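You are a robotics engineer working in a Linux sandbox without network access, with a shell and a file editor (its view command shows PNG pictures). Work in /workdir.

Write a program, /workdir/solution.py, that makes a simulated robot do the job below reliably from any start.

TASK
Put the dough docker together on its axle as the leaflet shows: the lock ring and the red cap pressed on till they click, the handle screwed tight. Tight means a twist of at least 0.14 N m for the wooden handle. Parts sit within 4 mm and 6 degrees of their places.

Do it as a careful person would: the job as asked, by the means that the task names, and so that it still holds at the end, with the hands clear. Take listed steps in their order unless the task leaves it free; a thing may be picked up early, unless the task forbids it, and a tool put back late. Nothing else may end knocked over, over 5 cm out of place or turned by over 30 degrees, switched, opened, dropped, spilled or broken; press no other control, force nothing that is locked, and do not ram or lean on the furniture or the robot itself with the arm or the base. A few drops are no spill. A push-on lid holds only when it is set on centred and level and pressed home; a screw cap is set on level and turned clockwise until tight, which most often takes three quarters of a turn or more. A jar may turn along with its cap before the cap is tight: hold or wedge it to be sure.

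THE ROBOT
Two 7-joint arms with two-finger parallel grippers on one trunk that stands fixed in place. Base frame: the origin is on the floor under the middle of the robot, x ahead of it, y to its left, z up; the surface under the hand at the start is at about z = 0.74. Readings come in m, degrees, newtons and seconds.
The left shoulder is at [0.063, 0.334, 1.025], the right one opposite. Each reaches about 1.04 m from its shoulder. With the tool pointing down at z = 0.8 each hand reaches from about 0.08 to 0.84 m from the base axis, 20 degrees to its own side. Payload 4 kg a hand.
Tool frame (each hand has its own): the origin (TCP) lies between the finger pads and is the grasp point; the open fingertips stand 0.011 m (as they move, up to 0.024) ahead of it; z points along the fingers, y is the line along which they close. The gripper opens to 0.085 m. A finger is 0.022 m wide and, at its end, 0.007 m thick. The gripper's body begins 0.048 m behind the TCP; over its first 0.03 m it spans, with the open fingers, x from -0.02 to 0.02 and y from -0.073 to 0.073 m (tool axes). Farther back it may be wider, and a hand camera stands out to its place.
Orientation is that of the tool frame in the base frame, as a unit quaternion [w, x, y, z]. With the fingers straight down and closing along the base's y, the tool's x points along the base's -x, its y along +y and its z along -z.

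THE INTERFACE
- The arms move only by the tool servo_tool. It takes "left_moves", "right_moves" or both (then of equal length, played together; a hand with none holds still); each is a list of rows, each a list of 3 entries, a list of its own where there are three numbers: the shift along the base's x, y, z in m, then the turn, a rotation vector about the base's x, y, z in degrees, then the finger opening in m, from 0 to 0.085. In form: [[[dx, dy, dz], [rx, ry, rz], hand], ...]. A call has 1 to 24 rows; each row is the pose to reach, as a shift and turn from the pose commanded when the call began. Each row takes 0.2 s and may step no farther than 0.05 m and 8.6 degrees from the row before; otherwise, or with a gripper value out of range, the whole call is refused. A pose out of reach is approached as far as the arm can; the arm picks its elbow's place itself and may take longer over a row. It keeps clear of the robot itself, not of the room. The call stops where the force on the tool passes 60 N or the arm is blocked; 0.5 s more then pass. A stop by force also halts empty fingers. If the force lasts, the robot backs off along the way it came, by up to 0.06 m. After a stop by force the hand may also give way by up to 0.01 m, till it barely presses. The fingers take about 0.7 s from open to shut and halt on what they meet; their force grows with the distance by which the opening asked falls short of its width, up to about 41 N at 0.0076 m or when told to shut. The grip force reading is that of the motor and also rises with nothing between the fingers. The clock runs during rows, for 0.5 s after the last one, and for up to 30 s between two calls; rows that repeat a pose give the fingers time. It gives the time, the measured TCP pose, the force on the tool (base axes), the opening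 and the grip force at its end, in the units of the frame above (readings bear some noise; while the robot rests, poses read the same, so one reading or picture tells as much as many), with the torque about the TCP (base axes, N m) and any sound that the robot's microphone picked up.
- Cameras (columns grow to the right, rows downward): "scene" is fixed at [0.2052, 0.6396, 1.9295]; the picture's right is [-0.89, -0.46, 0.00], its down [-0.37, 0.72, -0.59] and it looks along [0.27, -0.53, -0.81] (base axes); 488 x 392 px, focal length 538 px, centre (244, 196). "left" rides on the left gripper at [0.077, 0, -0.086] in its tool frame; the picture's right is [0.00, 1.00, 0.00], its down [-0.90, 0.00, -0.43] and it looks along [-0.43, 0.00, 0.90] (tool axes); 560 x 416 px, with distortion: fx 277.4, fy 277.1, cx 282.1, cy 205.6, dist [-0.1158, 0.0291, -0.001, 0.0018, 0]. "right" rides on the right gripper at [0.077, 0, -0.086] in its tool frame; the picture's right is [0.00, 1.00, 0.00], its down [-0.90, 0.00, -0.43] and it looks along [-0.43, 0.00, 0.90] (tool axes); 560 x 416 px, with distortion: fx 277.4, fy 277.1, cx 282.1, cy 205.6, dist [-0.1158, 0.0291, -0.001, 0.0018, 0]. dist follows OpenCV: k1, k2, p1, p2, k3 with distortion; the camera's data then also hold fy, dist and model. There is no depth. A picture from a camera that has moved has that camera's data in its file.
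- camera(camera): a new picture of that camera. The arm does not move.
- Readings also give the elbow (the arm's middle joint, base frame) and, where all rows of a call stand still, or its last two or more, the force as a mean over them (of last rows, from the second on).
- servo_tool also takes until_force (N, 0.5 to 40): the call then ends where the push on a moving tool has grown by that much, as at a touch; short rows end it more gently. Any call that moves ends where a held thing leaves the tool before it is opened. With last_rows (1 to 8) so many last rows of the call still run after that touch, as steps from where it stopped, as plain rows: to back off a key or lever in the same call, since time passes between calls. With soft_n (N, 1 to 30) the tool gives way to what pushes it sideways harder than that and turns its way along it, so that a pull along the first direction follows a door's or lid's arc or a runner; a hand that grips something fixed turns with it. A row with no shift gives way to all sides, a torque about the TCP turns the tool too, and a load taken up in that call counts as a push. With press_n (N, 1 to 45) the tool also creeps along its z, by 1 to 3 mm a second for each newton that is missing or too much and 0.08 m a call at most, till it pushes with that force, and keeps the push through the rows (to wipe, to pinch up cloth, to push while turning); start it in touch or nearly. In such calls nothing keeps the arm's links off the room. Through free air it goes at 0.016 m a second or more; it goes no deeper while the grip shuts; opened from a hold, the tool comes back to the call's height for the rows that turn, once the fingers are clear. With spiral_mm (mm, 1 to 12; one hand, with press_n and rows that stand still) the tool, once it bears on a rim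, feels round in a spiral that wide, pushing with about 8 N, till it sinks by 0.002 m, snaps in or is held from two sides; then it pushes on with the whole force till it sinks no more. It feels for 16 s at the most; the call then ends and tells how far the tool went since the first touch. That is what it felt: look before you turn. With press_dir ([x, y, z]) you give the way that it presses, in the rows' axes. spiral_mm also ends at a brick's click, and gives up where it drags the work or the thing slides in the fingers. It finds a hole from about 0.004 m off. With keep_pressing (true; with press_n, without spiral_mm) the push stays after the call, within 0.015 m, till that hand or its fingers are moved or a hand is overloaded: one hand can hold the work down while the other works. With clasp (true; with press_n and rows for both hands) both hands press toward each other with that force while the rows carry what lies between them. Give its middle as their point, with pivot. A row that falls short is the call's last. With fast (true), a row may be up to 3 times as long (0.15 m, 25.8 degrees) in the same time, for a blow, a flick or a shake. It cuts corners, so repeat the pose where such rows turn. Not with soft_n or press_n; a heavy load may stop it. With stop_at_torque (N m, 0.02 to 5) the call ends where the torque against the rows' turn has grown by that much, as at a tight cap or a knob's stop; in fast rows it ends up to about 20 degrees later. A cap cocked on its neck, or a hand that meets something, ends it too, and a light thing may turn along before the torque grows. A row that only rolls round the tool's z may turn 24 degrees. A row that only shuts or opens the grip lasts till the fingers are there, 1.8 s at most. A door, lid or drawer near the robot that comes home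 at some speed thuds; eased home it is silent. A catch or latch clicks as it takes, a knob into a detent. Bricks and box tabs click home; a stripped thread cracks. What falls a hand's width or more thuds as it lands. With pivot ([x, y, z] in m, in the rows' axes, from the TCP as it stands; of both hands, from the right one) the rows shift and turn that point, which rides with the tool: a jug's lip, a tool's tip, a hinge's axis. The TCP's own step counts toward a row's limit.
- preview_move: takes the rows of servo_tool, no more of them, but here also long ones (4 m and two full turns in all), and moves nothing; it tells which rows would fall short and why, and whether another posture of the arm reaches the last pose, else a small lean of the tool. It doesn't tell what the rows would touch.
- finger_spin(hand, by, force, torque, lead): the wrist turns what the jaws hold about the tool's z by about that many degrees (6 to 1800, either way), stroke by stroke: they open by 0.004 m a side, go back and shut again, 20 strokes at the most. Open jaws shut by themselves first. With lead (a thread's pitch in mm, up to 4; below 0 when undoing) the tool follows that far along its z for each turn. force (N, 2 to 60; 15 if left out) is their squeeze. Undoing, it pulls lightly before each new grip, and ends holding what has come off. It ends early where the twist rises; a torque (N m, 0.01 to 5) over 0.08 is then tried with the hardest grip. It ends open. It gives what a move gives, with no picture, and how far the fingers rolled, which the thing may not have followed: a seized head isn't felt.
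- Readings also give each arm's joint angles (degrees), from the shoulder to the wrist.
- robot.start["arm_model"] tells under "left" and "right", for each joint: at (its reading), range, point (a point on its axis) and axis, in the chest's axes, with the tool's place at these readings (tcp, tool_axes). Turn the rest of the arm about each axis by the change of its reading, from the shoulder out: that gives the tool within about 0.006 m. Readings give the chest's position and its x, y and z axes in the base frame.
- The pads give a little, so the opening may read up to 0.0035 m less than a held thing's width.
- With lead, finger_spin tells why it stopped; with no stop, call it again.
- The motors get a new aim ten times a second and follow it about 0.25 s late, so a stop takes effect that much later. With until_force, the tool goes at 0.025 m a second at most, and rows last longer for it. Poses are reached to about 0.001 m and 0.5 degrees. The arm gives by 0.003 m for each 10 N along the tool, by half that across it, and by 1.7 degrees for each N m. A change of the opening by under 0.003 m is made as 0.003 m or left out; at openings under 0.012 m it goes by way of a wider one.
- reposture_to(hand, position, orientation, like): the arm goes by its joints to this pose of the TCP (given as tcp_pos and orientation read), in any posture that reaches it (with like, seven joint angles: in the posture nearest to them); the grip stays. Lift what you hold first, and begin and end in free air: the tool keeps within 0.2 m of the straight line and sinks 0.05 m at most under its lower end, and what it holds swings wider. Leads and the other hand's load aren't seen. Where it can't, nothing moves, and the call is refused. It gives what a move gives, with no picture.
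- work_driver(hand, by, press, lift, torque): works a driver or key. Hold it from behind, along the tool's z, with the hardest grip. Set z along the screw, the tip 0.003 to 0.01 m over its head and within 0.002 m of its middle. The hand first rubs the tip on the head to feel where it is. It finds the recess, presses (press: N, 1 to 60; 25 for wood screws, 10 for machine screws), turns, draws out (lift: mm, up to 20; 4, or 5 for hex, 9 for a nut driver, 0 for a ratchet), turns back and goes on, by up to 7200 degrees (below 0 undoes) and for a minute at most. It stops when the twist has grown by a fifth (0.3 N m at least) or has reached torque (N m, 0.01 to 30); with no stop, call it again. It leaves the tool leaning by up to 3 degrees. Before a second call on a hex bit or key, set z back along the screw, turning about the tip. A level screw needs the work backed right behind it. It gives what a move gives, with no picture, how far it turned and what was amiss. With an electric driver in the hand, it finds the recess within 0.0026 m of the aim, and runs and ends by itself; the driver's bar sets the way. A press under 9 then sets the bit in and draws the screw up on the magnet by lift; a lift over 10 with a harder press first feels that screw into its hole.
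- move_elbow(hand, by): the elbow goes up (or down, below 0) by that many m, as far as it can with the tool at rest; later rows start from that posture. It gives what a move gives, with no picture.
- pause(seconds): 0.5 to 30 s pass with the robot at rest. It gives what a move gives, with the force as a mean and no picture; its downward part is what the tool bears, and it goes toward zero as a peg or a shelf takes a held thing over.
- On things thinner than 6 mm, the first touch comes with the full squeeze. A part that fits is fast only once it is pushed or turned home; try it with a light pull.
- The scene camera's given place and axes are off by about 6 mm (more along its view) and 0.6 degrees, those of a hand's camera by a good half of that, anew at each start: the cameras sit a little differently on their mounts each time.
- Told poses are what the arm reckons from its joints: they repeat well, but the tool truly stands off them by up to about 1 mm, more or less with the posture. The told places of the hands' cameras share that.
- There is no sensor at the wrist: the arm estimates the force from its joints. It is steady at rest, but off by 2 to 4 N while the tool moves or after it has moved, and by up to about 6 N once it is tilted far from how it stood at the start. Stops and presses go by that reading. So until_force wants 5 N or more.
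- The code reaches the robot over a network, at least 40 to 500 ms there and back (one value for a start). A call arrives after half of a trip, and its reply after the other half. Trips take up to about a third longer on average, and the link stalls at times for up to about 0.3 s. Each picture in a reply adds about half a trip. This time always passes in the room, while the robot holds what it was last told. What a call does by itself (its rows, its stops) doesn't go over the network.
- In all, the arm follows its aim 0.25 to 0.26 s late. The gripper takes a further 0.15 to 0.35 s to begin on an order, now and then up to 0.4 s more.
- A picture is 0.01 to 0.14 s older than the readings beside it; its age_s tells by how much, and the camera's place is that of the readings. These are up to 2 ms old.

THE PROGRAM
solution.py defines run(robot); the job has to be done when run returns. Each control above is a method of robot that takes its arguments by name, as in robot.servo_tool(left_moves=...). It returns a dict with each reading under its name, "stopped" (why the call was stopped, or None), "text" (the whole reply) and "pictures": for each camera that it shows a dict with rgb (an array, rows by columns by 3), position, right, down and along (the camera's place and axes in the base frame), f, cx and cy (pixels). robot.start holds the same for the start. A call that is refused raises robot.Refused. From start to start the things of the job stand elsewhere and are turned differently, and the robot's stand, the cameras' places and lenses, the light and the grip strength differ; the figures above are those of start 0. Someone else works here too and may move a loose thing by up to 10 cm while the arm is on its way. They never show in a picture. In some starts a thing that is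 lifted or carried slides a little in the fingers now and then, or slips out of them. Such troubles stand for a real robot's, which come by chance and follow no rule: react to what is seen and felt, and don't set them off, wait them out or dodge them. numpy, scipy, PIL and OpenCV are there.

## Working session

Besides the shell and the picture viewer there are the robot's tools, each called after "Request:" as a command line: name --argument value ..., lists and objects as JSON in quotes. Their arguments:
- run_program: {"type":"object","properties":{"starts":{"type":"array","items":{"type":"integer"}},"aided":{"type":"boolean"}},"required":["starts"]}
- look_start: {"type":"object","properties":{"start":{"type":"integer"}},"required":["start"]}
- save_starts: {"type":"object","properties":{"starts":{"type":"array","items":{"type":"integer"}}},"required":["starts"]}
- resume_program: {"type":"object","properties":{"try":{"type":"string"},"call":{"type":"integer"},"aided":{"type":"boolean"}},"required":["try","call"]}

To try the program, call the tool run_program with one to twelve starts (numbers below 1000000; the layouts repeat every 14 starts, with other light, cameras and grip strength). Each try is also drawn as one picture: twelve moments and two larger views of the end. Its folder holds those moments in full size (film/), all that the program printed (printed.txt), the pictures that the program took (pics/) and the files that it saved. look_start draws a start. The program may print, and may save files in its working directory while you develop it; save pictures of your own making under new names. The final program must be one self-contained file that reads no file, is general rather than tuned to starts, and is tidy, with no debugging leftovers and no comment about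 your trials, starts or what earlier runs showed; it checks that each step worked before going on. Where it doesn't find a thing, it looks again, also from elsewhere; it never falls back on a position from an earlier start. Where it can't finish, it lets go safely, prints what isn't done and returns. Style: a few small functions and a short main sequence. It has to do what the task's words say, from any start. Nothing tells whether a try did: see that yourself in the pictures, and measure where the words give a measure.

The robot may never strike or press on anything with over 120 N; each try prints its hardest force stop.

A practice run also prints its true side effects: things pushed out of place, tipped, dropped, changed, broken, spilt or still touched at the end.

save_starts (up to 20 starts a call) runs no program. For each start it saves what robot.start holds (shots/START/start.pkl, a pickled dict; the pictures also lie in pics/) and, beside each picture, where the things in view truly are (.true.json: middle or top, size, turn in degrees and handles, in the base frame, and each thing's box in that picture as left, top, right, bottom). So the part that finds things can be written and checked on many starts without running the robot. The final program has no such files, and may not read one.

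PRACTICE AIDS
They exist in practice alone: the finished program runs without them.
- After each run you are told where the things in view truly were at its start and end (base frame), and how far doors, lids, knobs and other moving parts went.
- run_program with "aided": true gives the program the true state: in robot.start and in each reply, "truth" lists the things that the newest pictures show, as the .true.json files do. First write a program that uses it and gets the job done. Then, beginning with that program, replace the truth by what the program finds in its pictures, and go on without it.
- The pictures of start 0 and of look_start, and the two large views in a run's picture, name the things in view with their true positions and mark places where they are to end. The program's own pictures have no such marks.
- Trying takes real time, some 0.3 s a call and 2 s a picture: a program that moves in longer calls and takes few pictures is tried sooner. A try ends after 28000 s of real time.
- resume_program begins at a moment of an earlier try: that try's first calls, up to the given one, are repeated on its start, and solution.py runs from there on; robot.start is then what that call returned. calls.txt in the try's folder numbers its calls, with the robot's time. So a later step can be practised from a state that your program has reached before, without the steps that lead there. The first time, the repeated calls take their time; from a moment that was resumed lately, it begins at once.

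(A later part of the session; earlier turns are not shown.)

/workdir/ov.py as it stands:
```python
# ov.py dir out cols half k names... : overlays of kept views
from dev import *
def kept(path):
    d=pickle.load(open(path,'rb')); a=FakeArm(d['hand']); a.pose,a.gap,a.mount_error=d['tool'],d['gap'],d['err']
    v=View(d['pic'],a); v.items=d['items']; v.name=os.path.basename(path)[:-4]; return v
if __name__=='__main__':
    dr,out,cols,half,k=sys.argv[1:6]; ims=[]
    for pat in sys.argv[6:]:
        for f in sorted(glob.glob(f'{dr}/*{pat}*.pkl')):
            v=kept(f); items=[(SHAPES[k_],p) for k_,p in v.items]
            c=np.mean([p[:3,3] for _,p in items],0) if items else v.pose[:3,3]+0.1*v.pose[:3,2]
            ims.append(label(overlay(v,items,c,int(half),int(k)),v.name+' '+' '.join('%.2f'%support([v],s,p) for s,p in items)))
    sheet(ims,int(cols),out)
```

```bash
cd /workdir && ls runs/018_start1 runs/016_start1 runs/014_start1 runs/013_start1; tail -45 runs/018_start1/printed.txt | cut -c1-260; cat runs/014_start1/printed.txt | cut -c1-260 | head -40
```

```text
runs/013_start1:
0030_hover.pkl
0048_hover.pkl
0072_hover.pkl
0078_sight.pkl
0084_after.pkl
0087_hover.pkl
0094_sight.pkl
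0101_after.pkl
0106_hover.pkl
0124_hover.pkl
0131_sight.pkl
0137_after.pkl
0141_hover.pkl
0147_sight.pkl
0153_after.pkl
0157_hover.pkl
0163_sight.pkl
0169_after.pkl
0173_hover.pkl
0180_sight.pkl
0186_after.pkl
0190_hover.pkl
0196_sight.pkl
0202_after.pkl
0206_hover.pkl
0213_sight.pkl
0219_after.pkl
0223_hover.pkl
0230_sight.pkl
0236_after.pkl
0240_hover.pkl
0247_sight.pkl
0253_after.pkl
0257_hover.pkl
0264_sight.pkl
0270_after.pkl
0273_hover.pkl
0280_sight.pkl
0286_after.pkl
calls.txt
cp_begun.pkl
cp_s0.pkl
cp_s1.pkl
cp_s10.pkl
cp_s11.pkl
cp_s12.pkl
cp_s2.pkl
cp_s3.pkl
cp_s4.pkl
cp_s5.pkl
cp_s6.pkl
cp_s7.pkl
cp_s8.pkl
cp_s9.pkl
film.png
printed.txt
solution.py

runs/014_start1:
0301_after.pkl
0305_hover.pkl
0321_hover.pkl
0338_hover.pkl
0344_sight.pkl
0350_after.pkl
0353_hover.pkl
0374_hover.pkl
0380_sight.pkl
calls.txt
cp_handle.pkl
cp_pressed.pkl
cp_s13.pkl
film.png
printed.txt
solution.py

runs/016_start1:
0380_sight.pkl
0392_turn.pkl
0402_turn.pkl
0412_turn.pkl
0422_turn.pkl
0432_turn.pkl
0442_turn.pkl
0452_turn.pkl
0462_turn.pkl
0472_turn.pkl
calls.txt
cp_set.pkl
cp_stroke0.pkl
cp_stroke1.pkl
cp_stroke2.pkl
cp_stroke3.pkl
cp_stroke4.pkl
cp_stroke5.pkl
cp_stroke6.pkl
cp_stroke7.pkl
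cp_stroke8.pkl
film
film.png
pics
printed.txt
solution.py

runs/018_start1:
calls.txt
cp_open0.pkl
cp_open1.pkl
cp_open2.pkl
cp_open3.pkl
cp_open4.pkl
cp_open5.pkl
cp_open6.pkl
film
film.png
pics
printed.txt
solution.py
[478] RESYNC r t 922.4 z 1.0784 err [ 0.7  0.1 -1.6] att [-19.   4.  -0.] F [2.7, -1.2, 2.7] M [0.32, 0.41, 0.18] Mz -0.17 gap 0.0455 q [-60, 48, -96, 77, -128, -100, 137]  
[479] drifted r t 923.3 z 1.0811 err [0.7 0.1 1.1] att [-19.   4.  -0.] F [2.9, -1.5, 1.6] M [0.37, 0.39, 0.02] Mz -0.01 gap 0.0455 q [-60, 48, -96, 77, -128, -101, 137]  
[482] back r t 943.5 z 1.0063 err [ 0.2 -0.6  0.5] att [69. 22. -0.] F [1.7, -3.4, 1.6] M [0.5, 0.35, 0.25] Mz -0.04 gap 0.0455 q [2, 39, -27, 67, 0, 62, 48]  
[484] 0.0 az -20.3 z 1.0059 lag 0.3 F [0.9, 0.1, 0.7] M [0.71, 0.44, 0.09] Mt 0.11 gap 0.0239  
[485]    truth wooden handle [0.639, -0.066, 0.99] 160.0 0 [0.951, 1.028]
[485]    truth docker axle [0.639, -0.066, 0.857] -95.0 0 [0.752, 0.961]
[487] checkpoint open0
[489] 1.0 az 47.5 z 1.0057 lag 0.0 F [2.0, -1.2, 0.9] M [0.31, 0.42, 0.19] Mt 0.02 gap 0.0239  stopped in row 5 (right hand): the torque grew by the amount asked; the commanded pose is now the measured one
[490] 1.1 az -20.3 z 1.0057 lag 0.2 F [0.8, 0.6, 1.6] M [0.69, 0.15, 0.01] Mt 0.22 gap 0.0239  
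[492] checkpoint open1
[494] 2.0 az -20.8 z 1.0058 lag -0.3 F [1.8, -0.6, 1.7] M [0.53, 0.2, 0.01] Mt 0.15 gap 0.0239  
[496] checkpoint open2
[498] 3.0 az 26.6 z 1.0059 lag 0.0 F [2.9, -1.5, 0.8] M [0.51, 0.47, 0.2] Mt 0.07 gap 0.0239  stopped in row 9 (right hand): the torque grew by the amount asked; the commanded pose is now the measured one
[499] 3.1 az -20.7 z 1.0058 lag -0.2 F [2.0, -1.2, 1.6] M [0.45, 0.4, 0.1] Mt 0.02 gap 0.0239  
[501] checkpoint open3
[503] 4.0 az 19.5 z 1.0059 lag 0.0 F [1.8, -1.3, 2.6] M [0.29, 0.46, 0.17] Mt 0.01 gap 0.0239  stopped in row 10 (right hand): the torque grew by the amount asked; the commanded pose is now the measured one
[504] 4.1 az -20.3 z 1.0055 lag 0.3 F [2.3, -0.2, 1.3] M [0.4, 0.27, -0.05] Mt 0.16 gap 0.0239  
[505]    truth wooden handle [0.638, -0.066, 0.988] 160.0 0 [0.95, 1.027]
[505]    truth docker axle [0.638, -0.066, 0.856] -95.0 0 [0.752, 0.961]
[507] checkpoint open4
[509] 5.0 az -20.5 z 1.0052 lag 0.0 F [1.2, 1.3, 2.6] M [0.56, 0.29, 0.04] Mt 0.12 gap 0.0239  
[511] checkpoint open5
[513] 6.0 az -20.5 z 1.0052 lag 0.1 F [0.5, -0.7, 1.6] M [0.62, 0.55, 0.14] Mt 0.02 gap 0.0239  
[515] checkpoint open6
[517] 7.0 az 43.7 z 1.0055 lag 0.0 F [2.9, -2.0, 1.9] M [0.28, 0.4, 0.15] Mt 0.04 gap 0.0239  stopped in row 6 (right hand): the torque grew by the amount asked; the commanded pose is now the measured one
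[518] 7.1 az 21.6 z 1.0054 lag 0.0 F [3.1, -0.3, 2.3] M [0.27, 0.52, 0.14] Mt 0.04 gap 0.0245  stopped in row 5 (right hand): the torque grew by the amount asked; the commanded pose is now the measured one
[519] 7.2 az 21.2 z 1.0054 lag 0.0 F [2.3, -2.3, 2.6] M [0.38, 0.36, 0.19] Mt 0.01 gap 0.0245  stopped in row 2 (right hand): the torque grew by the amount asked; the commanded pose is now the measured one
[520] 7.3 az 20.8 z 1.0054 lag 0.0 F [2.5, -1.1, 2.2] M [0.15, 0.52, 0.39] Mt -0.24 gap 0.0245  stopped in row 2 (right hand): the torque grew by the amount asked; the commanded pose is now the measured one
[521]    truth wooden handle [0.638, -0.065, 0.987] -68.0 0 [0.949, 1.026]
[521]    truth docker axle [0.638, -0.065, 0.856] -95.0 0 [0.752, 0.961]
[522] more az 19.6 z 1.0053 lag 1.8 F [2.6, -3.0, 2.1] M [0.26, 0.48, 1.38] Mt -1.12 gap 0.0245  
[523] more az 16.8 z 1.0050 lag 2.0 F [3.9, -1.3, 2.4] M [0.18, 0.56, 1.31] Mt -1.09 gap 0.0256  
[524] more az 13.6 z 1.0048 lag 1.6 F [3.9, -1.9, 2.1] M [0.03, 0.29, 1.4] Mt -1.26 gap 0.0268  
[525] more az 10.8 z 1.0050 lag 1.8 F [6.0, -0.4, 2.9] M [0.23, 0.18, 1.35] Mt -1.15 gap 0.0281  
[526] more az 7.3 z 1.0049 lag 1.4 F [5.8, -1.0, 1.7] M [0.07, 0.21, 1.14] Mt -1.02 gap 0.0292  
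[527] more az 4.5 z 1.0050 lag 1.7 F [7.0, -0.9, 2.8] M [0.28, 0.3, 1.12] Mt -0.92 gap 0.0301  
[528] more az 1.6 z 1.0050 lag 1.7 F [7.9, -2.1, 1.2] M [0.49, 0.23, 1.26] Mt -0.97 gap 0.0308  
[529] more az -1.6 z 1.0049 lag 1.6 F [7.8, -1.1, 1.1] M [0.45, 0.11, 1.18] Mt -0.91 gap 0.0317  
[530] more az -4.5 z 1.0048 lag 1.7 F [8.2, 0.2, 1.4] M [0.33, 0.18, 1.08] Mt -0.88 gap 0.032  
[531] more az -7.7 z 1.0048 lag 1.5 F [8.5, -1.2, 1.6] M [0.4, 0.2, 1.04] Mt -0.82 gap 0.0324  
[532] more az -10.9 z 1.0046 lag 1.3 F [8.6, -1.0, 2.2] M [0.28, 0.22, 0.91] Mt -0.75 gap 0.0331  
[533] more az -14.3 z 1.0047 lag 1.0 F [7.5, -1.2, 1.8] M [0.33, 0.2, 0.88] Mt -0.71 gap 0.0337  
[534]    truth wooden handle [0.635, -0.065, 0.988] -68.0 1 [0.949, 1.026]
[534]    truth docker axle [0.637, -0.066, 0.857] -95.0 1 [0.752, 0.961]
[288] above l t 612.0 z 0.9772 err [-0.6  0.4  0.4] att [-34.  15.  -0.] F [0.2, 0.6, 0.7] M [-0.14, 0.16, 0.02] Mz -0.07 gap 0.0252 q [32, 48, -6, 49, 5, 69, -2]  
[289] touch 0.0 l t 614.5 z 0.9668 err [-0.2 -0.5  6. ] att [-34.  15.  -0.] F [-1.2, -0.4, 5.8] M [0.09, -0.02, -0.08] Mz 0.10 gap 0.0252 q [32, 48, -6, 50, 5, 67, -2]  
[290] press -0.1 l t 615.4 z 0.9667 err [-0.1 -0.5  7.9] att [-34.  16.  -0.] F [-1.3, -0.1, 6.4] M [0.02, -0.07, -0.09] Mz 0.10 gap 0.0252 q [32, 48, -6, 51, 5, 66, -2]  
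[291] press -0.2 l t 616.4 z 0.9666 err [-0.1 -0.8  9.8] att [-34.  16.   0.] F [-0.7, 0.4, 8.8] M [-0.01, -0.01, -0.1] Mz 0.10 gap 0.0252 q [32, 48, -6, 51, 5, 66, -2]  
[292] press -0.3 l t 617.3 z 0.9665 err [ 0.3 -0.9 11.7] att [-34.  16.   0.] F [-1.5, 1.8, 11.2] M [-0.17, 0.03, -0.15] Mz 0.10 gap 0.0252 q [32, 48, -6, 51, 5, 66, -2]  
[293] press -0.4 l t 618.2 z 0.9664 err [0. 0. 0.] att [-34.  16.  -0.] F [-0.8, 1.4, 13.0] M [-0.05, 0.01, -0.16] Mz 0.14 gap 0.0252 q [32, 47, -6, 51, 5, 66, -2]  
[294] press -0.5 l t 619.1 z 0.9663 err [ 0.3 -0.2  1.9] att [-34.  16.   0.] F [-0.6, 1.1, 15.5] M [0.04, 0.08, -0.12] Mz 0.11 gap 0.0252 q [32, 47, -6, 52, 5, 65, -2]  
[295] press -0.7 l t 620.0 z 0.9661 err [ 0.8 -0.3  3.7] att [-34.  16.   0.] F [-1.5, 1.1, 17.5] M [0.04, 0.11, -0.11] Mz 0.10 gap 0.0252 q [32, 47, -6, 52, 5, 65, -2]  
[296] press -0.8 l t 620.9 z 0.9660 err [ 0.9 -0.7  5.6] att [-34.  16.  -0.] F [-1.6, 2.0, 19.7] M [0.02, 0.06, -0.11] Mz 0.10 gap 0.0252 q [32, 47, -6, 52, 5, 65, -2]  
[297] press -1.4 l t 621.8 z 0.9654 err [ 0.7 -0.7  7. ] att [-34.  16.   0.] F [-1.4, 2.6, 21.4] M [0.04, 0.24, -0.14] Mz 0.11 gap 0.0256 q [32, 47, -5, 52, 5, 65, -2]  {'heard': 'snap'}
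[298] press -1.5 l t 622.8 z 0.9653 err [ 1.  -0.9  8.9] att [-34.  16.   0.] F [-1.9, 2.7, 23.3] M [0.06, 0.22, -0.12] Mz 0.09 gap 0.0256 q [32, 47, -6, 52, 5, 65, -2]  
[301] inspect lock ring [ 0.5 -0.9  0.4] 0.85 | est-true [-1.9 -0.8 -1.1] tilt 0 z [0.931, 0.94]
[301] checkpoint pressed
[305] confirm collar [-0.6 -0.4  0. ] [ 0.  -0.   1.4] [0.94]
[309] picked collar r t 642.2 z 0.7865 err [1.2 0.5 6.3] att [-8. 22. -0.] F [2.9, -0.5, 7.2] M [0.28, 0.58, 0.02] Mz 0.06 gap 0.0072 q [-2, 34, 4, 129, 15, -5, -17]  
Setback: the fingers missed the collar.
[318] loose [('collar', [0.505, -0.376, 0.756], 0, np.float64(0.64))]
[321] confirm collar [-0.1  0.   0. ] [-0.  -0.   0.3] [0.96]
[325] picked collar r t 670.7 z 0.7841 err [0. 0. 0.] att [-8. 22. -0.] F [1.9, -0.3, 1.8] M [0.17, 0.34, 0.14] Mz -0.09 gap 0.0079 q [1, 34, 9, 129, 33, -7, -36] stopped in row 1 (right hand): the held thing left the tool; the comma 
Setback: the fingers missed the collar.
[328] drifted r t 676.5 z 1.0800 err [-0.4  0.   0. ] att [-19.   4.   0.] F [1.7, -0.2, 0.5] M [0.34, 0.59, 0.02] Mz -0.01 gap 0.018 q [-37, 20, -27, 78, 10, 80, -8]  
[335] loose [('collar', [0.514, -0.377, 0.756], 0, np.float64(0.61))]
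[338] confirm collar [ 0.3 -0.1  0. ] [ 0. -0.  0.] [0.97]
[342] picked collar r t 699.9 z 0.7797 err [ 0.3 -0.4 -0.5] att [-7. 22.  0.] F [1.2, -0.7, 2.1] M [0.32, 0.42, 0.2] Mz -0.08 gap 0.0196 q [-4, 36, 3, 127, 20, -5, -21]  
[344] sight collar held [-1.2  0.1 -3.5] [-0.   0.6 -0. ] 0.87 target [ 0.6371 -0.0668] 85.9 0.59 | est-true [-2.5 -1.4 -3.5] tilt 0 z [0.976, 0.984]
[346]   offer (0, 0) bottom 0.9549 off [-0.4 -0.6] r t 707.8 z 0.9860 err [-0.5 -0.6 -0.1] att [25. 23.  0.] F [2.0, -0.7, 2.8] M [0.17, 0.62, 0.38] Mz -0.19 gap 0.0193 q [9, 34, -26, 79, 20, 49, -14]  
[347]   low 0.9402 r t 709.1 z 0.9713 err [-0.1 -0.7  0. ] att [25. 23.  0.] F [2.1, -1.1, 2.6] M [0.23, 0.64, 0.35] Mz -0.14 gap 0.0193 q [9, 35, -25, 80, 21, 46, -15]  
[350] inspect collar [ 0.   0.7 -2.8] 0.8 | est-true [-0.9 -1.2 -2.8] tilt 0 z [0.94, 0.948]
[350] checkpoint s13
[353] confirm handle [-2.7 -1.6 -0. ] [ 0.  -0.   0.4] [0.84 0.81]
[357] picked handle r t 725.5 z 0.7804 err [-0.5 -0.8  0.5] att [ 34. -28.   0.] F [1.0, 1.2, -0.2] M [-0.01, 0.29, 0.01] Mz -0.08 gap 0.0239 q [8, 66, -20, 54, 24, 90, 7]  
[362] put down -1.1 r t 735.3 z 0.7913 err [ 0.5 -0.2 -0.1] att [56. 62. -0.] F [2.1, -3.4, 2.7] M [0.06, 0.53, 0.59] Mz 0.14 gap 0.0239 q [-64, 84, -62, 119, 45, 0, 54]  
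[371] loose [('handle', [0.559, -0.238, 0.79], 0, np.float64(0.71))]
[374] confirm handle [-0.9  0.4 -0. ] [ 0.   0.  -1.1] [0.98]
[378] picked handle r t 764.5 z 0.8151 err [-0.  -0.3 -0.4] att [-34.  22.  -0.] F [1.0, -0.6, 2.7] M [0.26, 0.5, 0.14] Mz -0.16 gap 0.0239 q [-1, 43, -35, 108, -112, -45, 68]  
[378] checkpoint handle
[380] sight handle held [-0.4 -0.1 -3.7] [ 0.  -0.9 -0.3] 0.72 target [ 0.637  -0.0667] 115.9 0.74 | est-true [-1.5 -1.1 -3.6] tilt 1 z [0.975, 1.052]
```

```bash
cd /workdir && cat tz.py; grep -n "sight\|Setback\|offer" runs/013_start1/printed.txt | cut -c1-200; sed -n 285,300p runs/014_start1/calls.txt | cut -c1-300; cat x5.py
```

```text
# in-hand z bias against model size
from ov import *
F=[f for d in ('010','012','013','014','015','016') for f in sorted(glob.glob(f'runs/{d}_start1/*sight.pkl')+glob.glob(f'runs/{d}_start1/*lift.pkl'))]
V=[kept(f) for f in F]
cands={'collar':[Shape('brass',(circle(d),None,-h,h)) for d,h in((20,4),(19.6,4),(19.8,3.5),(19.6,3.5))],
'spacer':[Shape('red',(circle(d),square(s),-h,h)) for d,s,h in((32,17,5),(31.6,17,5),(31.7,17,4.5),(31.6,16.8,5))],
'wheel':[Shape('white',(star(d,r),square(17),-5,5)) for d,r in((56,34.5),(55.6,34),(55.6,34.2))],
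'lock ring':[Shape('dark',(circle(d),square(17),-4.5,4.5)) for d in(39,38.4)],
'core':[Shape('dark',(circle(d),None,-52.5,-47.5),(square(16),None,-47.5,52.5)) for d in (31,31.6,32)]}
for k,ss in cands.items():
    vs=[v for v in V if v.items[0][0]==k]
    for i,s in enumerate(ss):
        R=[]
        for v in vs:
            az=attitude(v.tool)[0]; p=fit([v],s,v.items[0][1],(0.003,0.0005,0.003,0.02,2,10),0.003,az)
            R.append(np.r_[(np.linalg.inv(v.tool)@p)[:3,3]*1000,(p[2,3]-v.tool[2,3])*1000,support([v],s,p)])
        print(k,i,len(vs),np.median(R,0).round(2),np.std(R,0).round(2))
8:Setback: stopped in row 10 (right hand): the held thing left the tool; the commanded pose is now the measured one.
19:[78] sight collar held [-1.2 -0.4 -2.5] [-0.   0.3  0.3] 0.96 target [ 0.6371 -0.0661] 60.0 0.76 | est-true [-1.9 -1.1 -2. ] tilt 0 z [0.977, 0.985]
20:[80]   offer (0, 0) bottom 0.9557 off [0.2 0.1] r t 205.8 z 0.9870 err [0.  0.2 0.7] att [24. 22. -0.] F [1.9, -0.9, 0.9] M [0.24, 0.44, 0.35] Mz -0.17 gap 0.02 q [21, 32, -6, 79, 5, 47, -4]  
27:[94] sight core held [-0.   0.1  1.1] [ 0.   0.6 -0. ] 0.57 target [ 0.6377 -0.0666] 60.0 0.68 | est-true [-1.3 -1.3  1.9] tilt 1 z [0.976, 1.082]
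28:[96]   offer (0, 0) bottom 0.9558 off [0.  0.2] r t 233.0 z 1.0511 err [-0.   0.3  0.8] att [25. 23. -0.] F [2.2, -1.6, 2.1] M [0.41, 0.62, 0.21] Mz 0.05 gap 0.016 q [18, 29, -11, 72, 8, 57, -6]  
35:Setback: stopped in row 14 (left hand): the held thing left the tool; the commanded pose is now the measured one.
39:[131] sight wheel held [-0.2 -1.  -1.5] [0.  0.9 0.6] 0.91 target [ 0.6377 -0.0673] 24.0 0.73 | est-true [-1.5 -1.7 -1.2] tilt 0 z [0.976, 0.986]
40:[133]   offer (0, 0) bottom 0.9344 off [-0.2 -0.3] l t 313.8 z 0.9601 err [-0.2 -0.3  0.4] att [ 9. 23. -0.] F [-0.1, -0.4, -0.4] M [0.1, 0.03, 0.04] Mz 0.00 gap 0.0544 q [43, 47, 2, 54, 17, 65, -5
47:[147] sight spacer held [-0.4  0.3 -1.9] [ 0.   0.1 -0.2] 0.97 target [ 0.6375 -0.0669] 24.6 0.95 | est-true [-2.1 -1.5 -1.1] tilt 0 z [0.975, 0.985]
48:[149]   offer (0, 0) bottom 0.9344 off [-0.4 -0.3] r t 347.7 z 0.9643 err [-0.4 -0.2  0.4] att [35. 22. -0.] F [1.3, -0.8, 2.0] M [0.39, 0.41, 0.31] Mz -0.08 gap 0.0311 q [5, 37, -31, 79, 22, 47, -
55:[163] sight wheel held [-0.4 -1.3 -1.4] [-0.   1.  -0.2] 0.87 target [ 0.6371 -0.0667] 24.7 0.93 | est-true [-2.2 -0.9 -1.1] tilt 0 z [0.976, 0.986]
56:[165]   offer (0, 0) bottom 0.9336 off [-0.6 -0.3] l t 377.8 z 0.9590 err [-0.6 -0.3 -0.4] att [-35.  23.  -0.] F [1.0, 1.4, -0.8] M [-0.13, 0.21, -0.14] Mz 0.04 gap 0.056 q [28, 43, -13, 65, 11, 5
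63:[180] sight spacer held [-0.7  0.3 -1.9] [-0.   0.2 -0.4] 0.97 target [ 0.638  -0.0675] 26.3 0.95 | est-true [-1.2 -2.  -1.6] tilt 0 z [0.977, 0.987]
64:[182]   offer (0, 0) bottom 0.9361 off [0.4 0.8] r t 409.4 z 0.9661 err [0.4 0.7 2.1] att [56. 22. -0.] F [2.2, -2.4, 5.0] M [0.45, 0.65, 0.48] Mz -0.15 gap 0.0317 q [-3, 42, -40, 74, 17, 52, 24]  
71:[196] sight wheel held [-0.6 -1.2 -1.3] [ 0.   0.2 -0. ] 0.74 target [ 0.6371 -0.0662] 25.7 0.89 | est-true [-1.9 -0.5 -0.8] tilt 0 z [0.975, 0.985]
72:[198]   offer (0, 0) bottom 0.9342 off [-0.6  0.2] l t 438.3 z 0.9597 err [-0.7  0.1  0.2] att [-79.  22.   0.] F [1.5, 0.4, -0.1] M [-0.09, 0.23, -0.08] Mz -0.02 gap 0.0544 q [16, 51, -29, 52, 7, 
79:[213] sight spacer held [-0.2 -0.5 -1.5] [0.  0.1 0.3] 0.97 target [ 0.6373 -0.0657] 25.6 0.95 | est-true [-2.  -0.4 -1.4] tilt 0 z [0.978, 0.988]
80:[215]   offer (0, 0) bottom 0.9361 off [-0.2 -0.2] r t 473.3 z 0.9675 err [-0.1 -0.1  2.1] att [-15.  22.  -1.] F [0.4, -1.0, 1.5] M [0.37, 0.31, 0.25] Mz -0.13 gap 0.0317 q [29, 38, -7, 72, 25, 58
87:[230] sight wheel held [-1.  -0.6 -1.8] [ 0.   0.8 -0.6] 0.89 target [ 0.6378 -0.0672] 25.1 0.85 | est-true [-2.1 -2.3 -1.4] tilt 0 z [0.975, 0.986]
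88:[232]   offer (0, 0) bottom 0.9344 off [-1.1 -0.2] l t 507.8 z 0.9602 err [-1.1 -0.2  0.4] att [10. 23.  0.] F [-0.3, 1.8, -0.5] M [-0.34, -0.09, -0.1] Mz -0.04 gap 0.0544 q [45, 48, 8, 54, 13, 65,
95:[247] sight spacer held [-0.7  0.5 -2.8] [-0.   0.3 -0.1] 0.96 target [ 0.6381 -0.0678] 25.7 0.94 | est-true [-1.5 -2.4 -2. ] tilt 0 z [0.978, 0.988]
96:[249]   offer (0, 0) bottom 0.9360 off [-0.   0.4] r t 541.8 z 0.9685 err [-0.1  0.5  2. ] att [66. 22. -1.] F [1.3, -2.3, 1.7] M [0.17, 0.46, 0.22] Mz -0.02 gap 0.0317 q [-2, 42, -36, 72, 11, 55, 
103:[264] sight wheel held [-0.  -1.1 -1.1] [-0.   0.7  0.2] 0.89 target [ 0.6373 -0.0669] 26.4 0.94 | est-true [-1.7 -1.2 -0.8] tilt 0 z [0.976, 0.986]
104:[266]   offer (0, 0) bottom 0.9342 off [-1.1 -0.4] l t 574.2 z 0.9600 err [-1.1 -0.4  0.2] att [-19.  23.  -0.] F [1.8, 0.8, 0.1] M [-0.09, 0.28, -0.02] Mz -0.05 gap 0.0544 q [38, 42, 1, 64, 8, 52
111:[280] sight lock ring held [-0.4 -1.3 -1.8] [ 0.   0.8 -1.6] 0.9 target [ 0.6366 -0.066 ] 25.9 0.91 | est-true [-2.5 -0.1 -1.9] tilt 0 z [0.976, 0.985]
112:[282]   offer (0, 0) bottom 0.9345 off [-0.5 -0.1] l t 602.4 z 0.9630 err [-0.4 -0.1  0.5] att [-52.  23.  -0.] F [-0.9, 0.2, 0.9] M [0.06, -0.05, 0.06] Mz -0.03 gap 0.0383 q [23, 44, -16, 63, 4, 
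285 607.4 s servo_tool
286 607.6 s camera
287 610.3 s servo_tool
288 612.0 s servo_tool
289 614.5 s servo_tool
290 615.4 s servo_tool
291 616.4 s servo_tool
292 617.3 s servo_tool
293 618.2 s servo_tool
294 619.1 s servo_tool
295 620.0 s servo_tool
296 620.9 s servo_tool
297 621.8 s servo_tool
298 622.8 s servo_tool
299 623.9 s servo_tool
300 626.5 s servo_tool
def about(pose, axis, degrees):
    return upright(axis, degrees) @ frame(at=-np.asarray(axis)) @ pose
def run(robot):
    global HELD
    place = Workplace(Counting(robot)); restore(place, STATE); t0=time.time()
    arm = place.arms[1]; grasp = arm.held
    HELD = (0.003, 0.0005, 0.00002, 0.02, 0.5, 10)
    sight(place, grasp, 'handle')
    at = np.r_[place.axle[:2, 3], TIP_Z + 0.008 + grasp.shape.height / 2]
    arm.move(holding_upright(arm, grasp.in_hand, at, 0))
    arm.rise(-0.013, step=0.002, until_force=6); say(arm, f'down {grasp.bottom:.4f}')
    for i in range(5):
        arm.rise(-0.0025); say(arm, f'down {grasp.bottom:.4f}')
    arm.look(); log(off_truth('handle', grasp.pose))
    checkpoint(place, 'set')
    for stroke in range(9):
        for i in range(3 if stroke == 0 else 6):
            arm.follow([about(arm.aim, at, -a) for a in (5, 10, 15)])
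            r = arm.reply; print(f"   {stroke}.{i} z {arm.pose[2,3]:.4f} lag {turn_between(arm.aim, arm.pose).round(1)} F {r['right_force']} M {r['right_moment']} Mt {arm.pose[:3,2] @ r['right_moment']:.2f} gap {arm.gap} {r.get('heard', '')} {r['stopped'] or ''}")
            if r.get('heard') or arm.gap > 0.027: break
        keep(arm.look(), 'turn', [('handle', grasp.pose)]); truth('wooden handle', 'docker axle')
        if r.get('heard') or arm.gap > 0.027: break
        arm.held = None; arm.grip(0.046)
        arm.follow([about(arm.aim, at, a) for a in np.arange(7.5, 91, 7.5)])
        arm.grip(0.012); say(arm, 'regrip'); checkpoint(place, f'stroke{stroke}')
```

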